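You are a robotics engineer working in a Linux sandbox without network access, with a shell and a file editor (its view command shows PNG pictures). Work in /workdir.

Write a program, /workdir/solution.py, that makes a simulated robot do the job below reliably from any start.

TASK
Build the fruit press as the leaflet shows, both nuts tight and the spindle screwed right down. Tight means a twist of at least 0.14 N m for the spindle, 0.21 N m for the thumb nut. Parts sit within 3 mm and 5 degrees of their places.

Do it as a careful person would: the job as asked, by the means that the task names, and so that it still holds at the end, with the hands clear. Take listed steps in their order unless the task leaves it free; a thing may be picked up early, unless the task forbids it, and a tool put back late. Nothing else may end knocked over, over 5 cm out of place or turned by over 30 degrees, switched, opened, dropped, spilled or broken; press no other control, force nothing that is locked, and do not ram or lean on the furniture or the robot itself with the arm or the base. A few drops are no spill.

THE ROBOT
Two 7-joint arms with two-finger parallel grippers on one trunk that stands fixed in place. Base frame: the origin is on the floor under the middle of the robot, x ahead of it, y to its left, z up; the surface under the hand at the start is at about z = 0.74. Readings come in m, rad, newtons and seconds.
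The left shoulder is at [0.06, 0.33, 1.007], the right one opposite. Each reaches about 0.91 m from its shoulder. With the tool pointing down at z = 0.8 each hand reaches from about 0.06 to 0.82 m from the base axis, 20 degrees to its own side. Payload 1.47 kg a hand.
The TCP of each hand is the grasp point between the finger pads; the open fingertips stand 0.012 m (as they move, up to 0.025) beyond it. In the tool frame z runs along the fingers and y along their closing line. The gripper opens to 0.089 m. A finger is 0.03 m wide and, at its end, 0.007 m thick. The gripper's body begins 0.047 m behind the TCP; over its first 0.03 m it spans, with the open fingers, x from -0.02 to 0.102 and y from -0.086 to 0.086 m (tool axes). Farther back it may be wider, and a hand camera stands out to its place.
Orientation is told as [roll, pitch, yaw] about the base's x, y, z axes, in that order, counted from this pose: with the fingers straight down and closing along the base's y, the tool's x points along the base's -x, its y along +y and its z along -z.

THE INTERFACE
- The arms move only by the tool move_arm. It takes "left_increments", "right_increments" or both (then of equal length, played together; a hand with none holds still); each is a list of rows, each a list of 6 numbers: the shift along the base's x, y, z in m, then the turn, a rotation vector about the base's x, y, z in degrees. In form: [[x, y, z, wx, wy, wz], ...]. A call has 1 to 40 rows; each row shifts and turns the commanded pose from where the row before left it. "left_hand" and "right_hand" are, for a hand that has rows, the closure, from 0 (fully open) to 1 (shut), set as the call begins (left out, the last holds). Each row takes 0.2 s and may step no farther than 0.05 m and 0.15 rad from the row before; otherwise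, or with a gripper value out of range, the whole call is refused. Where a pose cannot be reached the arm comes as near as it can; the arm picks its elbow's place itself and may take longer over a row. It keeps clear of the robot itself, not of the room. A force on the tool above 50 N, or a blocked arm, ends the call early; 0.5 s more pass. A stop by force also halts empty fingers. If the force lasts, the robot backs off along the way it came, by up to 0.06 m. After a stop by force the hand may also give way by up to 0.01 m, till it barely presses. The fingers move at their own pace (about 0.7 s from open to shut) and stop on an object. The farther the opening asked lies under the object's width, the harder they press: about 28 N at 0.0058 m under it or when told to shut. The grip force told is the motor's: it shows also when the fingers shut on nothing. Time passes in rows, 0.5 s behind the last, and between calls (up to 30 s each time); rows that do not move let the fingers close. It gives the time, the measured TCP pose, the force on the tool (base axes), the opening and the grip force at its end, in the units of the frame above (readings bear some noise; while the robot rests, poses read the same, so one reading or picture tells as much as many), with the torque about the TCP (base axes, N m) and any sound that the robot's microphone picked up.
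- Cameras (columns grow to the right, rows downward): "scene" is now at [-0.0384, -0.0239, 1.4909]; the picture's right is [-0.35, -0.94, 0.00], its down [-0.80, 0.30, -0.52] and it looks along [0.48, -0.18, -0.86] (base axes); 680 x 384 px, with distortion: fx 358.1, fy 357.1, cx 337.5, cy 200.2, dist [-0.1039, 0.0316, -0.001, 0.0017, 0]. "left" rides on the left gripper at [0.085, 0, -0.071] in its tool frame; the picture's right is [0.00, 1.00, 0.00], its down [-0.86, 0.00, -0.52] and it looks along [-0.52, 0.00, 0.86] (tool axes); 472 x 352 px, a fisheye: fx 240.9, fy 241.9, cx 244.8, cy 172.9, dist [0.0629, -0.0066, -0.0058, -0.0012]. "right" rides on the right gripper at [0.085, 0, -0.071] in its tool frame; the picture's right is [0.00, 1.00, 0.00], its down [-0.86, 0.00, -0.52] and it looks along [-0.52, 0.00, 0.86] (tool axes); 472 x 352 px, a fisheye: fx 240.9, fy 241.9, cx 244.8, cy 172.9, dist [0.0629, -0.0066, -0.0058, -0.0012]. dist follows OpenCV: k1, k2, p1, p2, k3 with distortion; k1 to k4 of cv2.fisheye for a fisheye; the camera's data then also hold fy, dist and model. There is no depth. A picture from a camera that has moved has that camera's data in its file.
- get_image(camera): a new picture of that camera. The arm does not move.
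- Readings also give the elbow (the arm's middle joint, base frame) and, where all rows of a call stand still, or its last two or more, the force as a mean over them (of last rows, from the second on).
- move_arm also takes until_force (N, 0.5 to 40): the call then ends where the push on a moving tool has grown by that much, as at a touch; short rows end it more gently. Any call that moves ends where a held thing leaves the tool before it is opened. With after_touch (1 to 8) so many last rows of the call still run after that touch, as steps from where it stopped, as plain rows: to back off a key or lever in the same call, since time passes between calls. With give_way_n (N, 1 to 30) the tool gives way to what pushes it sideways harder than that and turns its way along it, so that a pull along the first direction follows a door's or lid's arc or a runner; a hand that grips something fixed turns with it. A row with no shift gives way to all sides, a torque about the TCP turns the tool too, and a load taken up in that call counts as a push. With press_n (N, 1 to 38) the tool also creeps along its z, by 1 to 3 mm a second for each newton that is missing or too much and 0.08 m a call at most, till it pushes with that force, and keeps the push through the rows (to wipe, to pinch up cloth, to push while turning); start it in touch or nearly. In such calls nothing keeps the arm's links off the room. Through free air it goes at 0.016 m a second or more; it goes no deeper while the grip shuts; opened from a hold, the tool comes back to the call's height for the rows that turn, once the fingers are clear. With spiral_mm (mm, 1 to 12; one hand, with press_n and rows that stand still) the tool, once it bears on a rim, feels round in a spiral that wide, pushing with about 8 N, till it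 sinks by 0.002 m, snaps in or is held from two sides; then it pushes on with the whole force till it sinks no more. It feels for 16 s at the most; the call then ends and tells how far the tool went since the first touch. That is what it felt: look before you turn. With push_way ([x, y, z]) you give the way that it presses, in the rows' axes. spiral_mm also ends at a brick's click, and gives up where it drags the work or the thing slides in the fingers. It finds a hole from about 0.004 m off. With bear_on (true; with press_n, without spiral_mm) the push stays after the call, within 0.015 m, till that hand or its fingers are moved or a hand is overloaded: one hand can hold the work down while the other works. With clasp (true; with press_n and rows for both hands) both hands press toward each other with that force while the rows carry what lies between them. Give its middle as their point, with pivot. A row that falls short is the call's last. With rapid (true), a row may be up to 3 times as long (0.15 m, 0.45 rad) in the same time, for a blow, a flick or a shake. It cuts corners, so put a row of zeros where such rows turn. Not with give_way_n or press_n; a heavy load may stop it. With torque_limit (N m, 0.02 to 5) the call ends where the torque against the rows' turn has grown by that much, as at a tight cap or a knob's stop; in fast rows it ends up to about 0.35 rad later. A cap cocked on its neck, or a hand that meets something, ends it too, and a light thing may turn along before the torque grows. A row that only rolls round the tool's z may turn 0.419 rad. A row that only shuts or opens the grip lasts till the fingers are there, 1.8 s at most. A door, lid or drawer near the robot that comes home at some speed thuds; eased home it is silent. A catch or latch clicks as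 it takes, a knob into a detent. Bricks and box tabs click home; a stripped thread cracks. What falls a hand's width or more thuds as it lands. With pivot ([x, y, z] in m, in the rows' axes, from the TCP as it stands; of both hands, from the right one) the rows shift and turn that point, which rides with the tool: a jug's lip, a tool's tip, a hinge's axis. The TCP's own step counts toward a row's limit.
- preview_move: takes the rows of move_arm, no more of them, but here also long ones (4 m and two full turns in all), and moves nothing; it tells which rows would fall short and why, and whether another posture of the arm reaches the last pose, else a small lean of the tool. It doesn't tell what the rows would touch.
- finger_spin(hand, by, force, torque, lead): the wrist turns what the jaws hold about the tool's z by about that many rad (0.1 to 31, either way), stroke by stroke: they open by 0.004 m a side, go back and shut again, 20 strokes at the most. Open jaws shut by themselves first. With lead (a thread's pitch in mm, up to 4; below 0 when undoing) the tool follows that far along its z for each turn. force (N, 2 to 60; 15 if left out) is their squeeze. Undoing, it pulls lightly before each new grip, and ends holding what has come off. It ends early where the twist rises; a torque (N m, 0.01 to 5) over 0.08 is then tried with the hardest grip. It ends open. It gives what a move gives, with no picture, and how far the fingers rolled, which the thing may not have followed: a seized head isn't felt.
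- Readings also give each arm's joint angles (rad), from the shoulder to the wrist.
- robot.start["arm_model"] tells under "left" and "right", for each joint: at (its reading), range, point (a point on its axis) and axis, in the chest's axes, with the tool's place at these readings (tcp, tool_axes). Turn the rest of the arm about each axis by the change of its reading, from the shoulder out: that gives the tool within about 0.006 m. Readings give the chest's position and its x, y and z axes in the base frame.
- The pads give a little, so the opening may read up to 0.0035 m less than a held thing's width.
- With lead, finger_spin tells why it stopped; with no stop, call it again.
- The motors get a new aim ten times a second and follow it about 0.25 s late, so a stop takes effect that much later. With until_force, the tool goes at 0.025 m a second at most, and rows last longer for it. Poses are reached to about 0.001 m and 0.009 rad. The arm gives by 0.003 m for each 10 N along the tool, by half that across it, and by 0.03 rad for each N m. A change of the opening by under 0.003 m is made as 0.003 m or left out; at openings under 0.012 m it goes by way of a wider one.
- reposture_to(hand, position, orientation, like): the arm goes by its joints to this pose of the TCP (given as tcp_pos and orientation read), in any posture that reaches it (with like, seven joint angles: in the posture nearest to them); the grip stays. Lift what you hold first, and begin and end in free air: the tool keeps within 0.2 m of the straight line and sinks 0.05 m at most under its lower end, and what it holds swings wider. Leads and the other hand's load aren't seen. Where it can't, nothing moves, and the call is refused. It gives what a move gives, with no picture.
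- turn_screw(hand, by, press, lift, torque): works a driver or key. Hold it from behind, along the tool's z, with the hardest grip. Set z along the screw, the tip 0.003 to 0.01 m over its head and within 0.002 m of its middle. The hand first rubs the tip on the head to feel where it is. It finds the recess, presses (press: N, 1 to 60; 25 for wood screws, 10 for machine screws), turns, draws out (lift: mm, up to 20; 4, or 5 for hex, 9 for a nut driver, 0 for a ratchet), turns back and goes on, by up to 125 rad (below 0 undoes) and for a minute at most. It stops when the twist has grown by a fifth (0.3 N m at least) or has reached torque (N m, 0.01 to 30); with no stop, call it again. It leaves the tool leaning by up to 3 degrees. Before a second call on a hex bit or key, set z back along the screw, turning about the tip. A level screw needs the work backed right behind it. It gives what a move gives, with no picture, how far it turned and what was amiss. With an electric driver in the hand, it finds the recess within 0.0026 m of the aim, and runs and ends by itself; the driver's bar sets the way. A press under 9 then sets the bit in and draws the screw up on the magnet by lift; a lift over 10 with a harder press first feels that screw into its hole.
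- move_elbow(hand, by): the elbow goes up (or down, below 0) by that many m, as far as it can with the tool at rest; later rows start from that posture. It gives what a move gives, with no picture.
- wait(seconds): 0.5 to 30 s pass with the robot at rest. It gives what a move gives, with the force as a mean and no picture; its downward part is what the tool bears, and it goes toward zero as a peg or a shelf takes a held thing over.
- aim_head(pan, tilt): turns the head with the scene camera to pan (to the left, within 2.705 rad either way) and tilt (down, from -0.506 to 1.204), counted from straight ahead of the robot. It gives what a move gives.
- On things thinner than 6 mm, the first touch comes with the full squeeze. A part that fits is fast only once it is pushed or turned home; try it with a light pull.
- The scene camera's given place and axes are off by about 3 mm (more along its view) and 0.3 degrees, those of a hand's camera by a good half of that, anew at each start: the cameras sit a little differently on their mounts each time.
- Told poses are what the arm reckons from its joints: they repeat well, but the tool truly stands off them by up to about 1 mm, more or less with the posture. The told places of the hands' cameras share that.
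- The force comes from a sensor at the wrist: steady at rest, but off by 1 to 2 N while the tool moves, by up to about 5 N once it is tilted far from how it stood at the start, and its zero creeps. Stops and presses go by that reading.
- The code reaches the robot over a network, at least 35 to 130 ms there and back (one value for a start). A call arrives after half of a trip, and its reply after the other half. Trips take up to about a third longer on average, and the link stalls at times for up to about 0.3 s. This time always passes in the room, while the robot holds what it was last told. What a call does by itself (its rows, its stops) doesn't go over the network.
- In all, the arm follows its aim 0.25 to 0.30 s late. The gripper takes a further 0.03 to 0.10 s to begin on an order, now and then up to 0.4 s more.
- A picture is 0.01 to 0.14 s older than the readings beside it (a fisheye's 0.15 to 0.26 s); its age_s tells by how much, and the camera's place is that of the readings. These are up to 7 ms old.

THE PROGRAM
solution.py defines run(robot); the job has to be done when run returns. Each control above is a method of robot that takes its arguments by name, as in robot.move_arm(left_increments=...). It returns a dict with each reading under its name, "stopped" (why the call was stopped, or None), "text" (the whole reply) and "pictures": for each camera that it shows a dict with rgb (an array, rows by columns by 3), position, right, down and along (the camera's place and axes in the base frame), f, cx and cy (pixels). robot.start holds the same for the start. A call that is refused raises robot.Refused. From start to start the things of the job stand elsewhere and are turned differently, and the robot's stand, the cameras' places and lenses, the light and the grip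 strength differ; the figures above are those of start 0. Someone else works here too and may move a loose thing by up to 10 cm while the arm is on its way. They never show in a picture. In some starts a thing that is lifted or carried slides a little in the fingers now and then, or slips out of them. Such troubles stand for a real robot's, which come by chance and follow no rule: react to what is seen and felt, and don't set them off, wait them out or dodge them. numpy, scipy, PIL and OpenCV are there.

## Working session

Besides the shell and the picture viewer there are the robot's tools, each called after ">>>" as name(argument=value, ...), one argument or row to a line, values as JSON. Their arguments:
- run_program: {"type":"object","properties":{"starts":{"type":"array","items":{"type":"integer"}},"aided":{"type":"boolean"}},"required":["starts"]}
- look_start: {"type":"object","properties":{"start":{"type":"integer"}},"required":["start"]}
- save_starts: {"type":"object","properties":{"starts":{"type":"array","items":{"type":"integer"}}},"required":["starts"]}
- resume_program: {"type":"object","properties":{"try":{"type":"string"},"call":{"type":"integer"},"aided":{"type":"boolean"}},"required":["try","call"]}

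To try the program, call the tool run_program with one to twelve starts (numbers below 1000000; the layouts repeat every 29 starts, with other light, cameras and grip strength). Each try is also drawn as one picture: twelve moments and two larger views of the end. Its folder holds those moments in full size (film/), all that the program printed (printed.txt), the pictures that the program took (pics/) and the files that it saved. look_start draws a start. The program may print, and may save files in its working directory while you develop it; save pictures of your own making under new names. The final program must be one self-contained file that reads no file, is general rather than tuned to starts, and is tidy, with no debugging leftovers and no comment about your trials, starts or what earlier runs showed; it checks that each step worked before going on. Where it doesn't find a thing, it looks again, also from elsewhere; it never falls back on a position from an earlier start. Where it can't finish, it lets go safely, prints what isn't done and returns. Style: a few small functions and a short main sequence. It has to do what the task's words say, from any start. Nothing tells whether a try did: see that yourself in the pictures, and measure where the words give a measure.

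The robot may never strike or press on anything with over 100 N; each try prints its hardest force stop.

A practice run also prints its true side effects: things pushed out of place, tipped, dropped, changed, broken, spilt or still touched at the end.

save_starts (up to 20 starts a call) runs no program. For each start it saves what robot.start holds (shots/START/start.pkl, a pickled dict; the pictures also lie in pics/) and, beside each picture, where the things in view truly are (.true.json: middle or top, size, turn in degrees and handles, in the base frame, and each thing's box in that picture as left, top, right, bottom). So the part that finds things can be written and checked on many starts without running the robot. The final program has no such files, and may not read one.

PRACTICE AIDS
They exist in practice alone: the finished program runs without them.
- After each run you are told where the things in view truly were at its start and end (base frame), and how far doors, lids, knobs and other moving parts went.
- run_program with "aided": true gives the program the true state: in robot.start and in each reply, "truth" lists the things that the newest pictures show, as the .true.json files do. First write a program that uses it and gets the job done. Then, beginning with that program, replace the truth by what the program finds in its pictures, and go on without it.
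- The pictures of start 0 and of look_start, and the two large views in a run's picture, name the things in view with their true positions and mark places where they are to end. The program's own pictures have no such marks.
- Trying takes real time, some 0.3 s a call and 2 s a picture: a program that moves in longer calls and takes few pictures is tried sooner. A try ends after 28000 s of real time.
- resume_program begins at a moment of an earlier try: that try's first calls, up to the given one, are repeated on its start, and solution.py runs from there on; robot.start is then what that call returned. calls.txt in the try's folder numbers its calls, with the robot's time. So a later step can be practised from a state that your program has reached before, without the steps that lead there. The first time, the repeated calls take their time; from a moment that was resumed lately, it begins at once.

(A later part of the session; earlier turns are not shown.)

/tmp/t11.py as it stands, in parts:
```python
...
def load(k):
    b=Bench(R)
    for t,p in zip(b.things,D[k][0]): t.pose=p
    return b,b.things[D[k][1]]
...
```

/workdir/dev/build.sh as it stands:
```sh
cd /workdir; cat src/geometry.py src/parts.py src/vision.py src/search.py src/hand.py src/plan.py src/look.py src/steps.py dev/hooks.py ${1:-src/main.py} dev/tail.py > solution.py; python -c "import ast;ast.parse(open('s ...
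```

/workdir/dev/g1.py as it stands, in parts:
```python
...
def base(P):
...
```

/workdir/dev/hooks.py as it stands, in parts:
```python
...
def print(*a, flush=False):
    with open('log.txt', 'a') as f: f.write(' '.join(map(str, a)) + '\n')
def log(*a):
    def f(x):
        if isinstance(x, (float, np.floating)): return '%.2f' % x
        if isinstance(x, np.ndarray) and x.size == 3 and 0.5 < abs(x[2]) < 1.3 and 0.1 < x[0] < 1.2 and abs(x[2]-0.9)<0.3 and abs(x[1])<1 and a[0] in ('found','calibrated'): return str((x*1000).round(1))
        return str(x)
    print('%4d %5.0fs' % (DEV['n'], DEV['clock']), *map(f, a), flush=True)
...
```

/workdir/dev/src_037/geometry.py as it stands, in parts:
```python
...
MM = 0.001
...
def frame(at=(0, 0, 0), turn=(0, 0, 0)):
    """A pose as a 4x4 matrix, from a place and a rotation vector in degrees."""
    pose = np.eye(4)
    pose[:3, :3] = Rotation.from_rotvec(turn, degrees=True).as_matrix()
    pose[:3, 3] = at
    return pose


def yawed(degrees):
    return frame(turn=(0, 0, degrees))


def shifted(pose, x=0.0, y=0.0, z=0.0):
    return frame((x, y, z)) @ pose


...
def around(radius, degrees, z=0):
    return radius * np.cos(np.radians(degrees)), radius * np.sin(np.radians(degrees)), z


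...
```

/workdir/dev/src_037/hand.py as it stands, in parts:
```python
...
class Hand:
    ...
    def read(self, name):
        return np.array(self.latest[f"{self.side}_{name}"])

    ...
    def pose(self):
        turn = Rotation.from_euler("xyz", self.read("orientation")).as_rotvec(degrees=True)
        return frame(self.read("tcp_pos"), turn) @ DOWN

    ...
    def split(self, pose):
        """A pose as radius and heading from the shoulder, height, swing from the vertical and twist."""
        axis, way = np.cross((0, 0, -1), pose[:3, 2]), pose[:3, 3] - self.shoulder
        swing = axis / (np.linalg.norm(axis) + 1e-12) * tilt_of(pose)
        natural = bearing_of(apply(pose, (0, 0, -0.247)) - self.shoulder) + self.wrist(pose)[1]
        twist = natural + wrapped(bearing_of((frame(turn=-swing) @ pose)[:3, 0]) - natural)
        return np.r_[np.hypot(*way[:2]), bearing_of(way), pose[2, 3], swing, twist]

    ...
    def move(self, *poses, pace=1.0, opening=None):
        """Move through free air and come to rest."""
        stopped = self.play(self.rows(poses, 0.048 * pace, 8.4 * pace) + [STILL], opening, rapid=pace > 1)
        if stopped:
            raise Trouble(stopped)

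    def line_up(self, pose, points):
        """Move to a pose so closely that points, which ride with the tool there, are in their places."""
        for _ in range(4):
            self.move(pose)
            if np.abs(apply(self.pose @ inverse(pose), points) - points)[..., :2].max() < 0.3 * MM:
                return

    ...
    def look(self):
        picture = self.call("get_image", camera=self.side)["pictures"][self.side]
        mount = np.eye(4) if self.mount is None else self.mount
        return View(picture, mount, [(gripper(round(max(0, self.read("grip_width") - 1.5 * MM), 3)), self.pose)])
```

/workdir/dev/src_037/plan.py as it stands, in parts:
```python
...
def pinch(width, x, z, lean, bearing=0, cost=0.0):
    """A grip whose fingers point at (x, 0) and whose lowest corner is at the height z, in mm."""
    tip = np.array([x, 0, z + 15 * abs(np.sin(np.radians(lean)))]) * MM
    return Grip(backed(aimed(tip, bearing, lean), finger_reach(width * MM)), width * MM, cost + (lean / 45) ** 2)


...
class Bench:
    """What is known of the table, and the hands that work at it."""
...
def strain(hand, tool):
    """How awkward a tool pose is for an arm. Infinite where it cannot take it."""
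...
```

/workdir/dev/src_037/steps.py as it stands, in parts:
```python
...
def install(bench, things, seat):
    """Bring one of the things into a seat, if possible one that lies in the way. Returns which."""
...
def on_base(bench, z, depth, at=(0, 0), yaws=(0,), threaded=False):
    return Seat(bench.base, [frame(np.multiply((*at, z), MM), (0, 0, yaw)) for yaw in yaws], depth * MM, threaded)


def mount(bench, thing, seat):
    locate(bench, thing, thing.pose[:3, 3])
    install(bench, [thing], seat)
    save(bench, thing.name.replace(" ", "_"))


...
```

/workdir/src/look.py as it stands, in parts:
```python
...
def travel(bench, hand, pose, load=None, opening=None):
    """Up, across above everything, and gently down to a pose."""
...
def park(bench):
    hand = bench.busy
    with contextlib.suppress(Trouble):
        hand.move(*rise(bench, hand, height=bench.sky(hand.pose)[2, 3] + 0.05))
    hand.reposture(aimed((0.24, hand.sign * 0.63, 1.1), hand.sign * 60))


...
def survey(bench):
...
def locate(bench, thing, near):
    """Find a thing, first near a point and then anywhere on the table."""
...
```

```bash
cd /workdir; sed -n 486,494p runs/030_start8/trace.txt | cut -c1-250; sed -n 486,494p runs/032_start69/trace.txt | cut -c1-250; sed -n 485,494p runs/032_start62/trace.txt | cut -c1-250; python dev/fits.py 030_start8 2 560 r484 r494; cp dev/a.png dev/b.png; ls runs/030_start8/v | sed 's/.pkl//' | sort -n | awk '$1>=464 && $1<=521' | tr '\n' ' '
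```

```text
486 783.4 move_arm {'right_increments': 2, 'rapid': False} -> [0.6011, -0.1709, 0.9149] O[-0.011, -0.19, 3.135] F[-0.4, 0.2, -1.7] M[-0.03, -0.21, -0.01] w0.014 q[0.244, 0.508, 0.023, 1.475, 0.051, 1.339, 0.257]  [("right joints allow a turn about th
487 784.4 move_arm {'right_increments': 2, 'rapid': False} -> [0.6013, -0.1716, 0.9153] O[-0.003, -0.197, 3.135] F[-0.7, 0.1, -1.8] M[-0.01, -0.24, -0.01] w0.014 q[0.246, 0.515, 0.021, 1.463, 0.047, 1.353, 0.258]  [("right joints allow a turn about t
488 785.5 move_arm {'right_increments': 2, 'rapid': False} -> [0.6013, -0.1716, 0.9145] O[-0.012, -0.19, 3.136] F[-0.7, 0.3, -1.7] M[-0.04, -0.25, -0.01] w0.014 q[0.243, 0.508, 0.023, 1.477, 0.052, 1.337, 0.253]  [("right joints allow a turn about th
489 787.7 move_arm {'right_increments': 8, 'until_force': 3} -> [0.6009, -0.1713, 0.9024] O[-0.003, -0.189, 3.126] F[-0.4, 0.2, -1.8] M[-0.03, -0.19, -0.01] w0.014 q[0.248, 0.517, 0.019, 1.499, 0.049, 1.306, 0.265]  [("right joints allow a turn about
490 794.6 move_arm {'right_increments': 30, 'until_force': 8} -> [0.6016, -0.1715, 0.8184] O[-0.002, -0.19, 3.124] F[-0.7, -0.1, 0.0] M[-0.07, -0.15, -0.01] w0.014 q[0.248, 0.616, 0.021, 1.59, 0.047, 1.117, 0.258] stopped in row 30 (right hand): the 
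491 795.7 move_arm {'right_increments': 2, 'rapid': False} -> [0.6012, -0.1715, 0.8198] O[-0.004, -0.185, 3.124] F[2.1, -0.2, -2.6] M[-0.05, -0.29, 0.0] w0.014 q[0.248, 0.609, 0.021, 1.599, 0.049, 1.112, 0.258]  [("right joints allow a turn about the
492 797.1 move_arm {'right_increments': 1, 'right_hand': 0.7972972972972974} -> [0.6011, -0.1714, 0.8197] O[-0.007, -0.194, 3.126] F[-0.5, 0.4, -0.1] M[-0.06, -0.08, -0.01] w0.0184 q[0.244, 0.616, 0.023, 1.588, 0.052, 1.122, 0.255]  [("right joints a
493 798.3 move_arm {'right_increments': 3, 'rapid': False} -> [0.6009, -0.1714, 0.8606] O[-0.007, -0.192, 3.126] F[-0.7, 0.2, -0.4] M[-0.02, -0.09, -0.02] w0.0184 q[0.244, 0.56, 0.023, 1.553, 0.051, 1.211, 0.26]  [("right joints allow a turn about th
494 798.3 get_image {'camera': 'right'} -> None ONone FNone MNone wNone qNone  [('taken', '')]
486 881.2 move_arm {'right_increments': 2, 'rapid': False} -> [0.5519, -0.1702, 0.9167] O[0.003, -0.176, 3.142] F[0.7, 0.2, -1.8] M[-0.04, -0.04, 0.02] w0.0139 q[0.096, 0.34, 0.229, 1.731, -0.026, 1.246, 0.328]  [("right joints allow a turn about the
487 882.2 move_arm {'right_increments': 2, 'rapid': False} -> [0.5517, -0.1714, 0.916] O[0.003, -0.173, 3.133] F[0.7, 0.4, -1.7] M[-0.07, -0.04, 0.03] w0.0139 q[0.094, 0.337, 0.227, 1.74, -0.024, 1.239, 0.333]  [("right joints allow a turn about the 
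488 883.2 move_arm {'right_increments': 2, 'rapid': False} -> [0.5523, -0.1703, 0.9164] O[0.009, -0.18, 3.131] F[0.5, 0.0, -1.7] M[-0.01, -0.07, 0.01] w0.0139 q[0.098, 0.346, 0.227, 1.724, -0.028, 1.253, 0.34]  [("right joints allow a turn about the 
489 885.6 move_arm {'right_increments': 9, 'until_force': 3} -> [0.5523, -0.1699, 0.9041] O[0.009, -0.176, 3.14] F[0.4, 0.4, -1.9] M[-0.07, -0.07, 0.02] w0.0139 q[0.099, 0.356, 0.227, 1.745, -0.033, 1.218, 0.333]  [("right joints allow a turn about t
490 892.6 move_arm {'right_increments': 30, 'until_force': 8} -> [0.5523, -0.17, 0.818] O[0.007, -0.178, 3.141] F[-0.3, 0.4, 0.4] M[-0.05, -0.03, 0.04] w0.0139 q[0.112, 0.475, 0.209, 1.836, -0.058, 1.012, 0.342] stopped in row 30 (right hand): the fo
491 893.6 move_arm {'right_increments': 2, 'rapid': False} -> [0.5523, -0.1699, 0.8197] O[0.009, -0.176, 3.14] F[0.4, 0.7, -1.5] M[-0.11, -0.09, 0.03] w0.0139 q[0.112, 0.471, 0.209, 1.838, -0.059, 1.014, 0.344]  [("right joints allow a turn about the
492 894.9 move_arm {'right_increments': 1, 'right_hand': 0.7972972972972974} -> [0.5524, -0.1699, 0.8198] O[0.009, -0.176, 3.14] F[0.2, 0.5, -0.2] M[-0.08, 0.03, 0.02] w0.0184 q[0.112, 0.471, 0.209, 1.838, -0.059, 1.014, 0.344]  [("right joints allow
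493 896.1 move_arm {'right_increments': 3, 'rapid': False} -> [0.5516, -0.1698, 0.8597] O[0.009, -0.176, 3.14] F[0.6, 0.7, -0.3] M[-0.11, 0.09, 0.02] w0.0184 q[0.108, 0.408, 0.216, 1.806, -0.044, 1.108, 0.337]  [("right joints allow a turn about the 
494 896.1 get_image {'camera': 'right'} -> None ONone FNone MNone wNone qNone  [('taken', '')]
485 825.9 move_arm {'right_increments': 2, 'rapid': False} -> [0.4446, -0.3194, 0.9234] O[0.005, 0.0, -2.634] F[-0.4, 0.1, -2.2] M[-0.14, -0.12, 0.03] w0.0185 q[-0.358, -0.25, 0.372, 2.417, 0.105, 0.958, -0.564]  [("right joints allow a turn about th
486 826.8 move_arm {'right_increments': 2, 'rapid': False} -> [0.4453, -0.3201, 0.9225] O[0.005, 0.0, -2.634] F[-0.5, 0.3, -2.2] M[-0.17, -0.14, 0.01] w0.0185 q[-0.36, -0.246, 0.372, 2.416, 0.103, 0.955, -0.564]  [("right joints allow a turn about th
487 827.8 move_arm {'right_increments': 2, 'rapid': False} -> [0.4451, -0.3188, 0.9228] O[0.005, 0.0, -2.634] F[-0.7, 0.2, -2.2] M[-0.16, -0.17, 0.02] w0.0185 q[-0.358, -0.248, 0.374, 2.417, 0.105, 0.955, -0.562]  [("right joints allow a turn about t
488 828.8 move_arm {'right_increments': 2, 'rapid': False} -> [0.4443, -0.3197, 0.922] O[0.005, 0.0, -2.636] F[-0.6, 0.1, -2.5] M[-0.12, -0.17, 0.02] w0.0185 q[-0.358, -0.248, 0.372, 2.419, 0.105, 0.953, -0.564]  [("right joints allow a turn about th
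489 831.0 move_arm {'right_increments': 8, 'until_force': 3} -> [0.4458, -0.3199, 0.9114] O[0.007, -0.002, -2.634] F[-0.5, 0.1, -1.9] M[-0.12, -0.14, 0.03] w0.0185 q[-0.358, -0.225, 0.377, 2.433, 0.094, 0.918, -0.555]  [("right joints allow a turn ab
490 832.9 move_arm {'right_increments': 5, 'until_force': 8} -> [0.4467, -0.32, 0.9009] O[0.009, -0.002, -2.634] F[-0.6, 0.1, -2.2] M[-0.12, -0.15, 0.03] w0.0179 q[-0.358, -0.206, 0.379, 2.447, 0.087, 0.885, -0.548] stopped in row 5 (right hand): the
491 833.9 move_arm {'right_increments': 2, 'rapid': False} -> [0.4455, -0.3195, 0.9026] O[0.009, -0.002, -2.634] F[-0.5, 0.2, -2.2] M[-0.15, -0.13, 0.02] w0.0179 q[-0.356, -0.211, 0.377, 2.449, 0.091, 0.89, -0.55]  [("right joints allow a turn about 
492 835.3 move_arm {'right_increments': 1, 'right_hand': 0.7522522522522523} -> [0.4463, -0.3196, 0.9019] O[0.009, 0.0, -2.634] F[-0.5, 0.2, 0.1] M[-0.03, -0.07, 0.02] w0.0216 q[-0.356, -0.209, 0.377, 2.447, 0.089, 0.888, -0.548]  [("right joints all
493 836.4 move_arm {'right_increments': 3, 'rapid': False} -> [0.446, -0.3194, 0.9428] O[0.009, 0.0, -2.635] F[-0.6, 0.4, 0.0] M[-0.05, -0.09, 0.02] w0.0216 q[-0.347, -0.272, 0.358, 2.379, 0.101, 1.018, -0.562]  [("right joints allow a turn about the
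494 836.4 get_image {'camera': 'right'} -> None ONone FNone MNone wNone qNone  [('taken', '')]
464 466 468 477 479 481 484 494 496 498 507 509 511 514 521 
```

```bash
cd /workdir; python - <<'E'
import glob,json,numpy as np,cv2
d='runs/037_start121'
P=sorted(glob.glob(d+'/pics/*.json'),key=lambda f:int(f.split('/')[-1].split('_')[0]))
print(json.load(open(P[-1])).keys())
C=[l.split() for l in open(d+'/calls.txt') if l[0].isdigit()]
G=[c for c in C if c[-1]=='get_image']
print(len(G),len(P),[c[:2] for c in C if c[-1]=='finger_spin'])
P=P[-len(G):]
sel=[(g,p) for g,p in zip(G,P) if 1225<float(g[1])<1420]
ims=[]
for g,p in sel[:24]:
    j=json.load(open(p)); print(g[:2],np.round(j['position'],3))
    im=cv2.resize(cv2.imread(p[:-4]+'png'),(236,176)); cv2.putText(im,g[0]+' '+g[1],(2,14),0,.45,(0,255,255),1); ims.append(im)
while len(ims)%6: ims.append(0*ims[0])
cv2.imwrite('dev/a.png',np.vstack([np.hstack(ims[i:i+6]) for i in range(0,len(ims),6)]))
print([c[:2]+c[-1:] for c in C if 1270<float(c[1])<1345])
E
```

```text
dict_keys(['position', 'right', 'down', 'along', 'f', 'cx', 'cy', 'fy', 'dist', 'model', 'age_s'])
385 388 [['598', '1141.0'], ['607', '1226.5']]
['609', '1227.7'] [ 0.518 -0.289  1.066]
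['611', '1231.0'] [ 0.368 -0.516  1.097]
['614', '1241.1'] [ 0.413 -0.541  0.894]
['620', '1250.3'] [ 0.369 -0.516  1.097]
['622', '1252.4'] [ 0.342 -0.5    1.103]
['624', '1255.2'] [ 0.299 -0.602  1.078]
['626', '1259.0'] [ 0.412 -0.415  1.076]
['628', '1264.4'] [ 0.357 -0.035  1.163]
['630', '1266.4'] [0.55  0.11  1.162]
['632', '1268.6'] [ 0.675 -0.245  1.162]
['634', '1270.8'] [ 0.617 -0.602  1.162]
['636', '1272.8'] [ 0.376 -0.576  1.162]
['638', '1275.0'] [ 0.42  -0.319  1.162]
['640', '1281.4'] [ 0.375 -0.33   1.097]
['642', '1283.5'] [ 0.39  -0.329  1.093]
['644', '1286.3'] [ 0.362 -0.433  1.076]
['646', '1290.1'] [ 0.359 -0.228  1.078]
['648', '1295.7'] [0.72  0.135 1.103]
['650', '1297.7'] [0.736 0.145 1.111]
['652', '1300.7'] [ 0.67  -0.021  1.077]
['654', '1304.7'] [0.556 0.141 1.078]
['656', '1310.6'] [ 0.63  -0.784  1.103]
['658', '1312.6'] [ 0.595 -0.756  1.111]
['660', '1314.5'] [ 0.646 -0.797  1.077]
[['633', '1270.7', 'move_arm'], ['634', '1270.8', 'get_image'], ['635', '1272.7', 'move_arm'], ['636', '1272.8', 'get_image'], ['637', '1274.9', 'move_arm'], ['638', '1275.0', 'get_image'], ['639', '1281.2', 'move_arm'], ['640', '1281.4', 'get_image'], ['641', '1283.3', 'move_arm'], ['642', '1283.5', 'get_image'], ['643', '1286.2', 'move_arm'], ['644', '1286.3', 'get_image'], ['645', '1290.0', 'move_arm'], ['646', '1290.1', 'get_image'], ['647', '1295.6', 'move_arm'], ['648', '1295.7', 'get_image'], ['649', '1297.6', 'move_arm'], ['650', '1297.7', 'get_image'], ['651', '1300.6', 'move_arm'], ['652', '1300.7', 'get_image'], ['653', '1304.6', 'move_arm'], ['654', '1304.7', 'get_image'], ['655', '1310.5', 'move_arm'], ['656', '1310.6', 'get_image'], ['657', '1312.5', 'move_arm'], ['658', '1312.6', 'get_image'], ['659', '1314.4', 'move_arm'], ['660', '1314.5', 'get_image'],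 ['661', '1317.0', 'move_arm'], ['662', '1317.1', 'get_image'], ['663', '1323.5', 'move_arm'], ['664', '1323.6', 'get_image'], ['665', '1325.5', 'move_arm'], ['666', '1325.7', 'get_image'], ['667', '1327.8', 'move_arm'], ['668', '1327.9', 'get_image'], ['669', '1330.0', 'move_arm'], ['670', '1330.1', 'get_image'], ['671', '1332.0', 'move_arm'], ['672', '1332.1', 'get_image'], ['673', '1334.2', 'move_arm'], ['674', '1334.3', 'get_image'], ['675', '1342.3', 'move_arm'], ['676', '1342.4', 'get_image']]
```

View /workdir/dev/a.png

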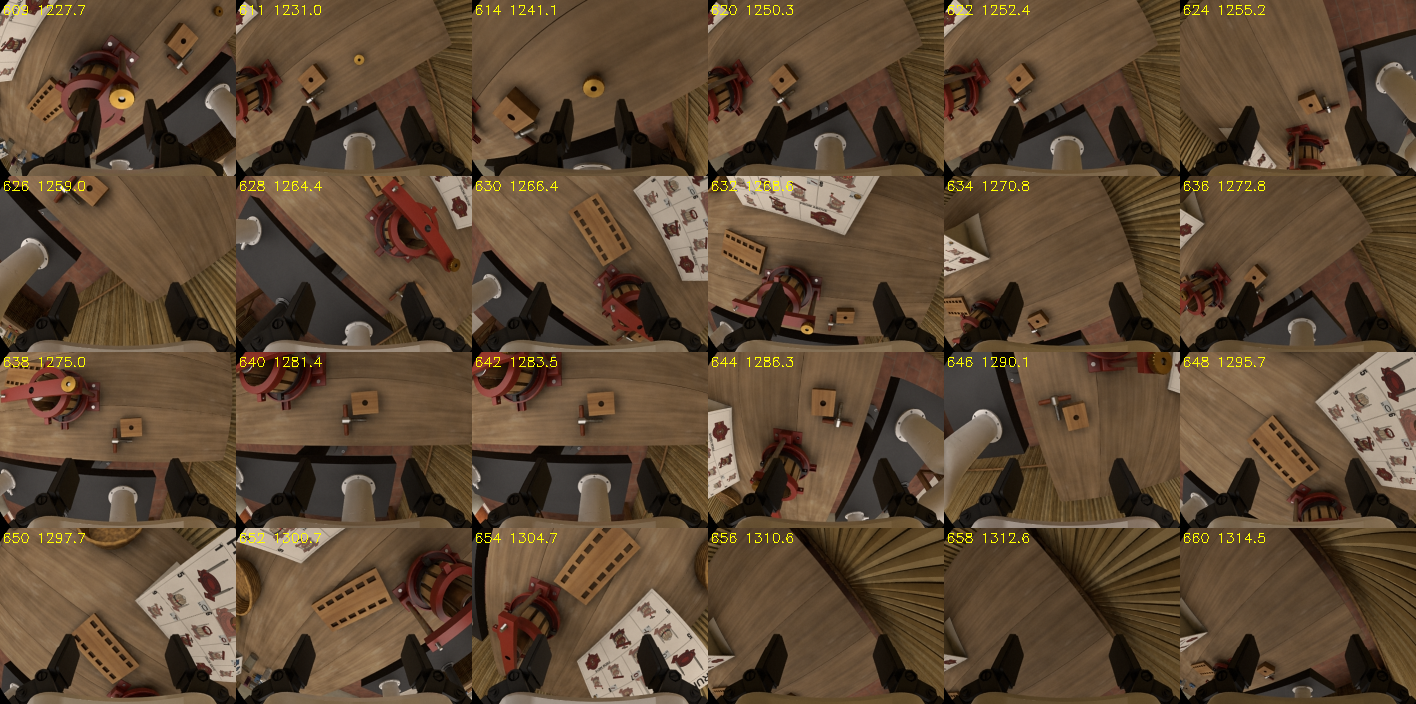

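```bash
cd /workdir; cat > dev/t_lean.py <<'E'


def run(robot):
    bench = Bench(robot)
    survey(bench)
    mount(bench, bench.plate, on_base(bench, 34, 16))
    loose = [s for s in bench.staves if bench.staves.index(s) in (2, 3, 8, 9)]
    locate(bench, bench.rack, bench.rack.pose[:3, 3])
    for angle in (0, 30):
        loose.remove(install(bench, loose, on_base(bench, 34, 16, around(55, angle)[:2], [angle + 90])))
    hand = bench.right

    def truth(tag):
        hand.look()
        log(tag, (hand.pose - tool)[:3, 3] / MM, hand.read("contact_force"), hand.read("grip_width") / MM,
            [(t["centre"], t["tilt"]) for t in hand.latest["truth"] if t["name"] == "stave" and t["centre"][2] > 0.82])

    for angle in (0, 30):
        seat = bench.base.pose @ frame(around(0.055, angle, 0.034), (0, 0, angle + 90))
        tool = min((seat @ yawed(a) @ pinch(30, 0, 98, 0).pose for a in (0, 180)), key=lambda t: strain(hand, t))
        travel(bench, hand, shifted(tool, z=0.03), opening=0.03)
        hand.move(tool, pace=0.3)
        truth("start")
        for sign in (-1, 1, -1):
            for d in (11, 13, 14, 15, 16, 17):
                hand.line_up(shifted(tool, *around(sign * d * MM, angle)[:2]), tool[:3, 3]) if d < 15 else hand.move(shifted(tool, *around(sign * d * MM, angle)[:2]), pace=0.1)
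                truth(f"pushed {sign * d}")
                if d in (13, 17):
                    hand.move(tool, pace=0.2)
                    truth("released")
                    hand.move(shifted(tool, *around(sign * 8 * MM, angle)[:2]), pace=0.2)
        hand.move(tool, shifted(tool, z=0.04), pace=0.3)
    park(bench)
E
sh dev/build.sh dev/t_lean.py && echo built
```

```text
built
```

>>> run_program(
  starts=[114],
  aided=true,
)

```text
start 114: the program ran to its end; ended at 358 s after 268 calls; force stops 0; side effects: none; picture: runs/038_start114/film.png
truly, at the start (base frame, m): stave middle [0.484, 0.008, 0.801], turned -92.0 degrees; stave middle [0.555, -0.029, 0.801], turned -92.0 degrees; stave middle [0.48, -0.094, 0.801], turned -92.0 degrees; stave middle [0.552, -0.097, 0.801], turned -92.0 degrees; stave middle [0.558, 0.039, 0.801], turned -92.0 degrees; stave middle [0.481, -0.06, 0.801], turned -92.0 degrees; stave middle [0.55, -0.131, 0.801], turned -92.0 degrees; stave middle [0.479, -0.128, 0.801], turned -92.0 degrees; stave middle [0.556, 0.005, 0.801], turned -92.0 degrees; stave middle [0.486, 0.042, 0.801], turned -92.0 degrees; stave middle [0.553, -0.063, 0.801], turned -92.0 degrees; stave middle [0.483, -0.026, 0.801], turned -92.0 degrees; black hoop middle [0.324, -0.01, 0.749], turned -77.0 degrees; red top hoop middle [0.53, -0.528, 0.75], turned -23.0 degrees; pressing plate middle [0.26, -0.794, 0.761], turned 50.0 degrees; pressing block middle [0.361, -0.689, 0.806], turned -174.0 degrees
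truly, at the end (base frame, m): stave middle [0.463, -0.242, 0.829], turned 120.0 degrees; stave middle [0.555, -0.029, 0.801], turned -92.0 degrees; stave middle [0.48, -0.094, 0.801], turned -92.0 degrees; stave middle [0.552, -0.097, 0.801], turned -92.0 degrees; stave middle [0.558, 0.039, 0.801], turned -92.0 degrees; stave middle [0.481, -0.06, 0.801], turned -92.0 degrees; stave middle [0.55, -0.131, 0.801], turned -92.0 degrees; stave middle [0.479, -0.128, 0.801], turned -92.0 degrees; stave middle [0.47, -0.27, 0.829], turned -90.0 degrees; stave middle [0.486, 0.042, 0.801], turned -92.0 degrees; stave middle [0.553, -0.063, 0.801], turned -92.0 degrees; stave middle [0.483, -0.026, 0.801], turned -92.0 degrees; black hoop middle [0.324, -0.01, 0.749], turned -77.0 degrees; red top hoop middle [0.53, -0.528, 0.75], turned -23.0 degrees; pressing plate middle [0.416, -0.27, 0.795], turned 125.0 degrees; pressing block middle [0.361, -0.689, 0.806], turned -174.0 degrees
```

```bash
cd /workdir; grep -E "start|pushed|released|Error|Trouble" runs/038_start114/log.txt | cut -c11-170
```

```text
s start [-0.88 -0.28 -0.17] [-0.2  0.   0.2] 30.10 [([0.463, -0.242, 0.829], 0), ([0.47, -0.27, 0.829], 0)]
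s pushed -11 [-10.88  -0.38   0.33] [-0.1 -0.1  0.4] 30.10 [([0.463, -0.242, 0.829], 0), ([0.469, -0.27, 0.829], 2)]
s pushed -13 [-12.38  -0.08   0.03] [ 0.  -0.1  0.3] 30.10 [([0.463, -0.242, 0.829], 0), ([0.468, -0.27, 0.829], 3)]
s released [-0.58  0.02  0.13] [-0.1 -0.1  0.4] 30.10 [([0.463, -0.242, 0.829], 0), ([0.468, -0.27, 0.829], 3)]
s pushed -14 [-14.08   0.02   0.53] [ 1.1 -0.8  0.6] 30.10 [([0.463, -0.242, 0.829], 0), ([0.467, -0.27, 0.829], 4)]
s pushed -15 [-14.18   0.62   0.03] [ 2.5 -0.7  1.2] 30.40 [([0.463, -0.242, 0.829], 0), ([0.467, -0.269, 0.829], 4)]
s pushed -16 [-14.88   0.72  -0.07] [5.7 0.5 0. ] 30.80 [([0.463, -0.242, 0.829], 0), ([0.467, -0.269, 0.829], 4)]
s pushed -17 [-15.38  -0.08   0.03] [11.   0.9 -3.4] 32.00 [([0.463, -0.242, 0.829], 0), ([0.467, -0.27, 0.829], 4)]
s released [-3.38 -0.88 -0.37] [-0.2 -0.3  0.3] 30.10 [([0.463, -0.242, 0.829], 0), ([0.471, -0.27, 0.829], 1)]
s pushed 11 [11.02 -0.78 -0.07] [-0.2 -0.2  0.2] 30.10 [([0.463, -0.242, 0.829], 0), ([0.471, -0.27, 0.829], 1)]
s pushed 13 [12.42 -0.18  0.13] [-0.2 -0.1  0.4] 30.10 [([0.463, -0.242, 0.829], 0), ([0.471, -0.27, 0.829], 2)]
s released [0.92 0.02 0.23] [-0.2 -0.2  0.4] 30.10 [([0.463, -0.242, 0.829], 0), ([0.47, -0.27, 0.829], 0)]
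s pushed 14 [13.72 -0.28  0.73] [-0.3 -0.1  0.3] 30.10 [([0.463, -0.242, 0.829], 0), ([0.472, -0.27, 0.829], 3)]
s pushed 15 [15.32  0.12 -0.27] [-0.2 -0.2  0.4] 30.10 [([0.463, -0.242, 0.829], 0), ([0.473, -0.27, 0.829], 4)]
s pushed 16 [15.72 -0.08 -0.37] [-1.9  0.4  0.5] 30.40 [([0.463, -0.242, 0.829], 0), ([0.473, -0.27, 0.829], 4)]
s pushed 17 [15.92 -0.28 -0.07] [-3.   0.  -0.8] 30.40 [([0.463, -0.242, 0.829], 0), ([0.473, -0.27, 0.829], 4)]
s released [1.12 0.22 0.33] [-0.2 -0.1  0.4] 30.10 [([0.463, -0.242, 0.829], 0), ([0.47, -0.27, 0.829], 0)]
s pushed -11 [-11.18  -0.48  -0.57] [-0.3 -0.3  0.4] 30.10 [([0.463, -0.242, 0.829], 0), ([0.468, -0.27, 0.829], 2)]
s pushed -13 [-12.58   0.32   1.03] [-0.1 -0.2  0.3] 30.10 [([0.463, -0.242, 0.829], 0), ([0.468, -0.27, 0.829], 3)]
s released [-0.58 -0.18 -0.47] [-0.3 -0.1  0.5] 30.10 [([0.463, -0.242, 0.829], 0), ([0.47, -0.27, 0.829], 0)]
s pushed -14 [-14.08   0.02   0.03] [ 1.6 -0.6  0.2] 30.40 [([0.463, -0.242, 0.829], 0), ([0.467, -0.27, 0.829], 4)]
s pushed -15 [-14.48  -0.08  -0.07] [ 3.8  0.  -0.9] 30.80 [([0.463, -0.242, 0.829], 0), ([0.467, -0.27, 0.829], 4)]
s pushed -16 [-14.68  -0.08   0.73] [ 5.5 -0.4 -1.7] 30.80 [([0.463, -0.242, 0.829], 0), ([0.467, -0.27, 0.829], 4)]
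s pushed -17 [-15.08   0.02   0.83] [ 8.3 -0.2 -1.4] 31.70 [([0.463, -0.242, 0.829], 0), ([0.467, -0.27, 0.829], 4)]
s released [-3.78  0.12 -1.37] [-0.2 -0.2  0.4] 30.10 [([0.463, -0.242, 0.829], 0), ([0.47, -0.27, 0.829], 0)]
s start [-0.34  0.01  0.23] [-0.2  0.   0.4] 30.10 [([0.463, -0.242, 0.829], 0), ([0.47, -0.27, 0.829], 0)]
s pushed -11 [-9.74 -5.79 -0.07] [-0.2 -0.2  0.3] 30.10 [([0.461, -0.243, 0.829], 2), ([0.47, -0.27, 0.829], 0)]
s pushed -13 [-11.54  -6.59   0.03] [0.5 0.4 0.3] 30.10 [([0.46, -0.244, 0.829], 4), ([0.47, -0.27, 0.829], 0)]
s released [-0.14  0.31  0.13] [-0.4 -0.2  0.4] 30.10 [([0.461, -0.244, 0.829], 3), ([0.47, -0.27, 0.829], 0)]
s pushed -14 [-12.04  -6.79   0.13] [2.  1.8 0.2] 30.40 [([0.46, -0.244, 0.829], 4), ([0.47, -0.27, 0.829], 0)]
s pushed -15 [-12.44  -6.99   0.03] [ 4.3  2.6 -1. ] 30.80 [([0.46, -0.244, 0.829], 4), ([0.47, -0.27, 0.829], 0)]
s pushed -16 [-12.54  -7.39   0.23] [ 6.1  4.  -1.9] 31.10 [([0.46, -0.244, 0.829], 4), ([0.47, -0.27, 0.829], 0)]
s pushed -17 [-13.34  -7.39   0.63] [10.7  6.7 -4.1] 32.00 [([0.46, -0.244, 0.829], 4), ([0.47, -0.27, 0.829], 0)]
s released [-3.24 -2.89 -1.27] [-0.2 -0.1  0.5] 30.10 [([0.463, -0.242, 0.829], 0), ([0.47, -0.27, 0.829], 0)]
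s pushed 11 [10.06  5.41 -0.57] [-0.3 -0.1  0.5] 30.10 [([0.463, -0.242, 0.829], 1), ([0.471, -0.27, 0.829], 1)]
s pushed 13 [10.86  6.41  0.63] [-0.4 -0.2  0.5] 30.10 [([0.464, -0.242, 0.829], 1), ([0.471, -0.27, 0.829], 0)]
s released [ 0.46  0.21 -0.47] [-0.4 -0.1  0.6] 30.10 [([0.462, -0.243, 0.829], 1), ([0.47, -0.27, 0.829], 0)]
s pushed 14 [12.16  6.81  0.33] [-0.4 -0.1  0.4] 30.10 [([0.465, -0.241, 0.829], 3), ([0.471, -0.27, 0.829], 1)]
s pushed 15 [13.56  7.31  0.43] [-0.2 -0.1  0.5] 30.10 [([0.465, -0.241, 0.829], 3), ([0.471, -0.27, 0.829], 1)]
s pushed 16 [13.86  7.81 -0.87] [-0.3 -0.3  0.4] 30.10 [([0.465, -0.241, 0.829], 4), ([0.471, -0.27, 0.829], 1)]
s pushed 17 [13.76  8.31  0.03] [-1.8 -1.8  0.6] 30.40 [([0.465, -0.241, 0.829], 4), ([0.471, -0.27, 0.829], 1)]
s released [0.76 0.21 0.43] [-0.3 -0.2  0.3] 30.10 [([0.463, -0.242, 0.829], 0), ([0.47, -0.27, 0.829], 0)]
s pushed -11 [-9.44 -5.39  0.43] [-0.2 -0.1  0.6] 30.10 [([0.461, -0.243, 0.829], 2), ([0.47, -0.27, 0.829], 0)]
s pushed -13 [-11.44  -6.59  -0.87] [-0.2 -0.1  0.4] 30.10 [([0.46, -0.244, 0.829], 4), ([0.47, -0.27, 0.829], 0)]
s released [-0.14  0.31  0.33] [-0.4 -0.3  0.4] 30.10 [([0.46, -0.244, 0.829], 3), ([0.47, -0.27, 0.829], 0)]
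s pushed -14 [-12.24  -6.79   0.03] [1.6 1.6 1.6] 30.40 [([0.46, -0.244, 0.829], 4), ([0.47, -0.27, 0.829], 0)]
s pushed -15 [-11.84  -7.59  -0.07] [ 3.2  3.2 -0.1] 30.80 [([0.46, -0.244, 0.829], 4), ([0.47, -0.27, 0.829], 0)]
s pushed -16 [-12.14  -7.69  -0.07] [5.5 2.1 0.2] 31.10 [([0.46, -0.244, 0.829], 4), ([0.47, -0.27, 0.829], 0)]
s pushed -17 [-13.64  -7.09   0.13] [11.   5.2 -3.4] 32.00 [([0.46, -0.244, 0.829], 4), ([0.47, -0.27, 0.829], 0)]
s released [-4.34 -2.29 -0.87] [-0.6 -0.3  0.5] 30.10 [([0.462, -0.243, 0.829], 1), ([0.47, -0.27, 0.829], 0)]
```

```bash
cd /workdir; ls; ls dev; wc -l src/* dev/final_037.py; cp dev/final_037.py solution.py; python -c "import ast;ast.parse(open('solution.py').read())" && echo restored
```

```text
dev
fits.pkl
pics
runs
shots
solution.py
src
start0
P.pkl
P2.pkl
T.sh
a.png
a29.png
a34.png
an.py
b.png
bases.pkl
build.sh
cam.py
common.py
dr.py
e1.py
e2.py
e3.py
e4.py
ed.py
falls.py
falls2.py
final.py
final_037.py
fits.py
found0.pkl
found1.pkl
found2.pkl
found3.pkl
found4.pkl
found5.pkl
found6.pkl
found7.pkl
found8.pkl
found9.pkl
g1.py
g2.py
g3.py
g4.py
geofit.py
hooks.py
ih.py
lean.py
lg.sh
lib0.py
lost.py
m0.png
m1.png
m2.png
m3.png
m4.png
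m_drop.py
m_end.py
m_prev.py
m_probe.py
m_rec.py
mont.py
ms.py
near.py
near2.py
off.py
raw.py
rk.py
s0.png
slip.py
sm.py
sp.py
src_022
src_024
src_026
src_027
src_028
src_030
src_032
src_033
src_036
src_037
src_bak1
sv.py
t1.py
t2.py
t3.py
t4.py
t5.py
t_bar.py
t_lean.py
tail.py
top.py
tri.py
tune.py
   156 src/geometry.py
   164 src/hand.py
   174 src/look.py
    23 src/main.py
    61 src/parts.py
   389 src/plan.py
    68 src/search.py
   335 src/steps.py
   120 src/vision.py
  1467 dev/final_037.py
  2957 total
restored
```

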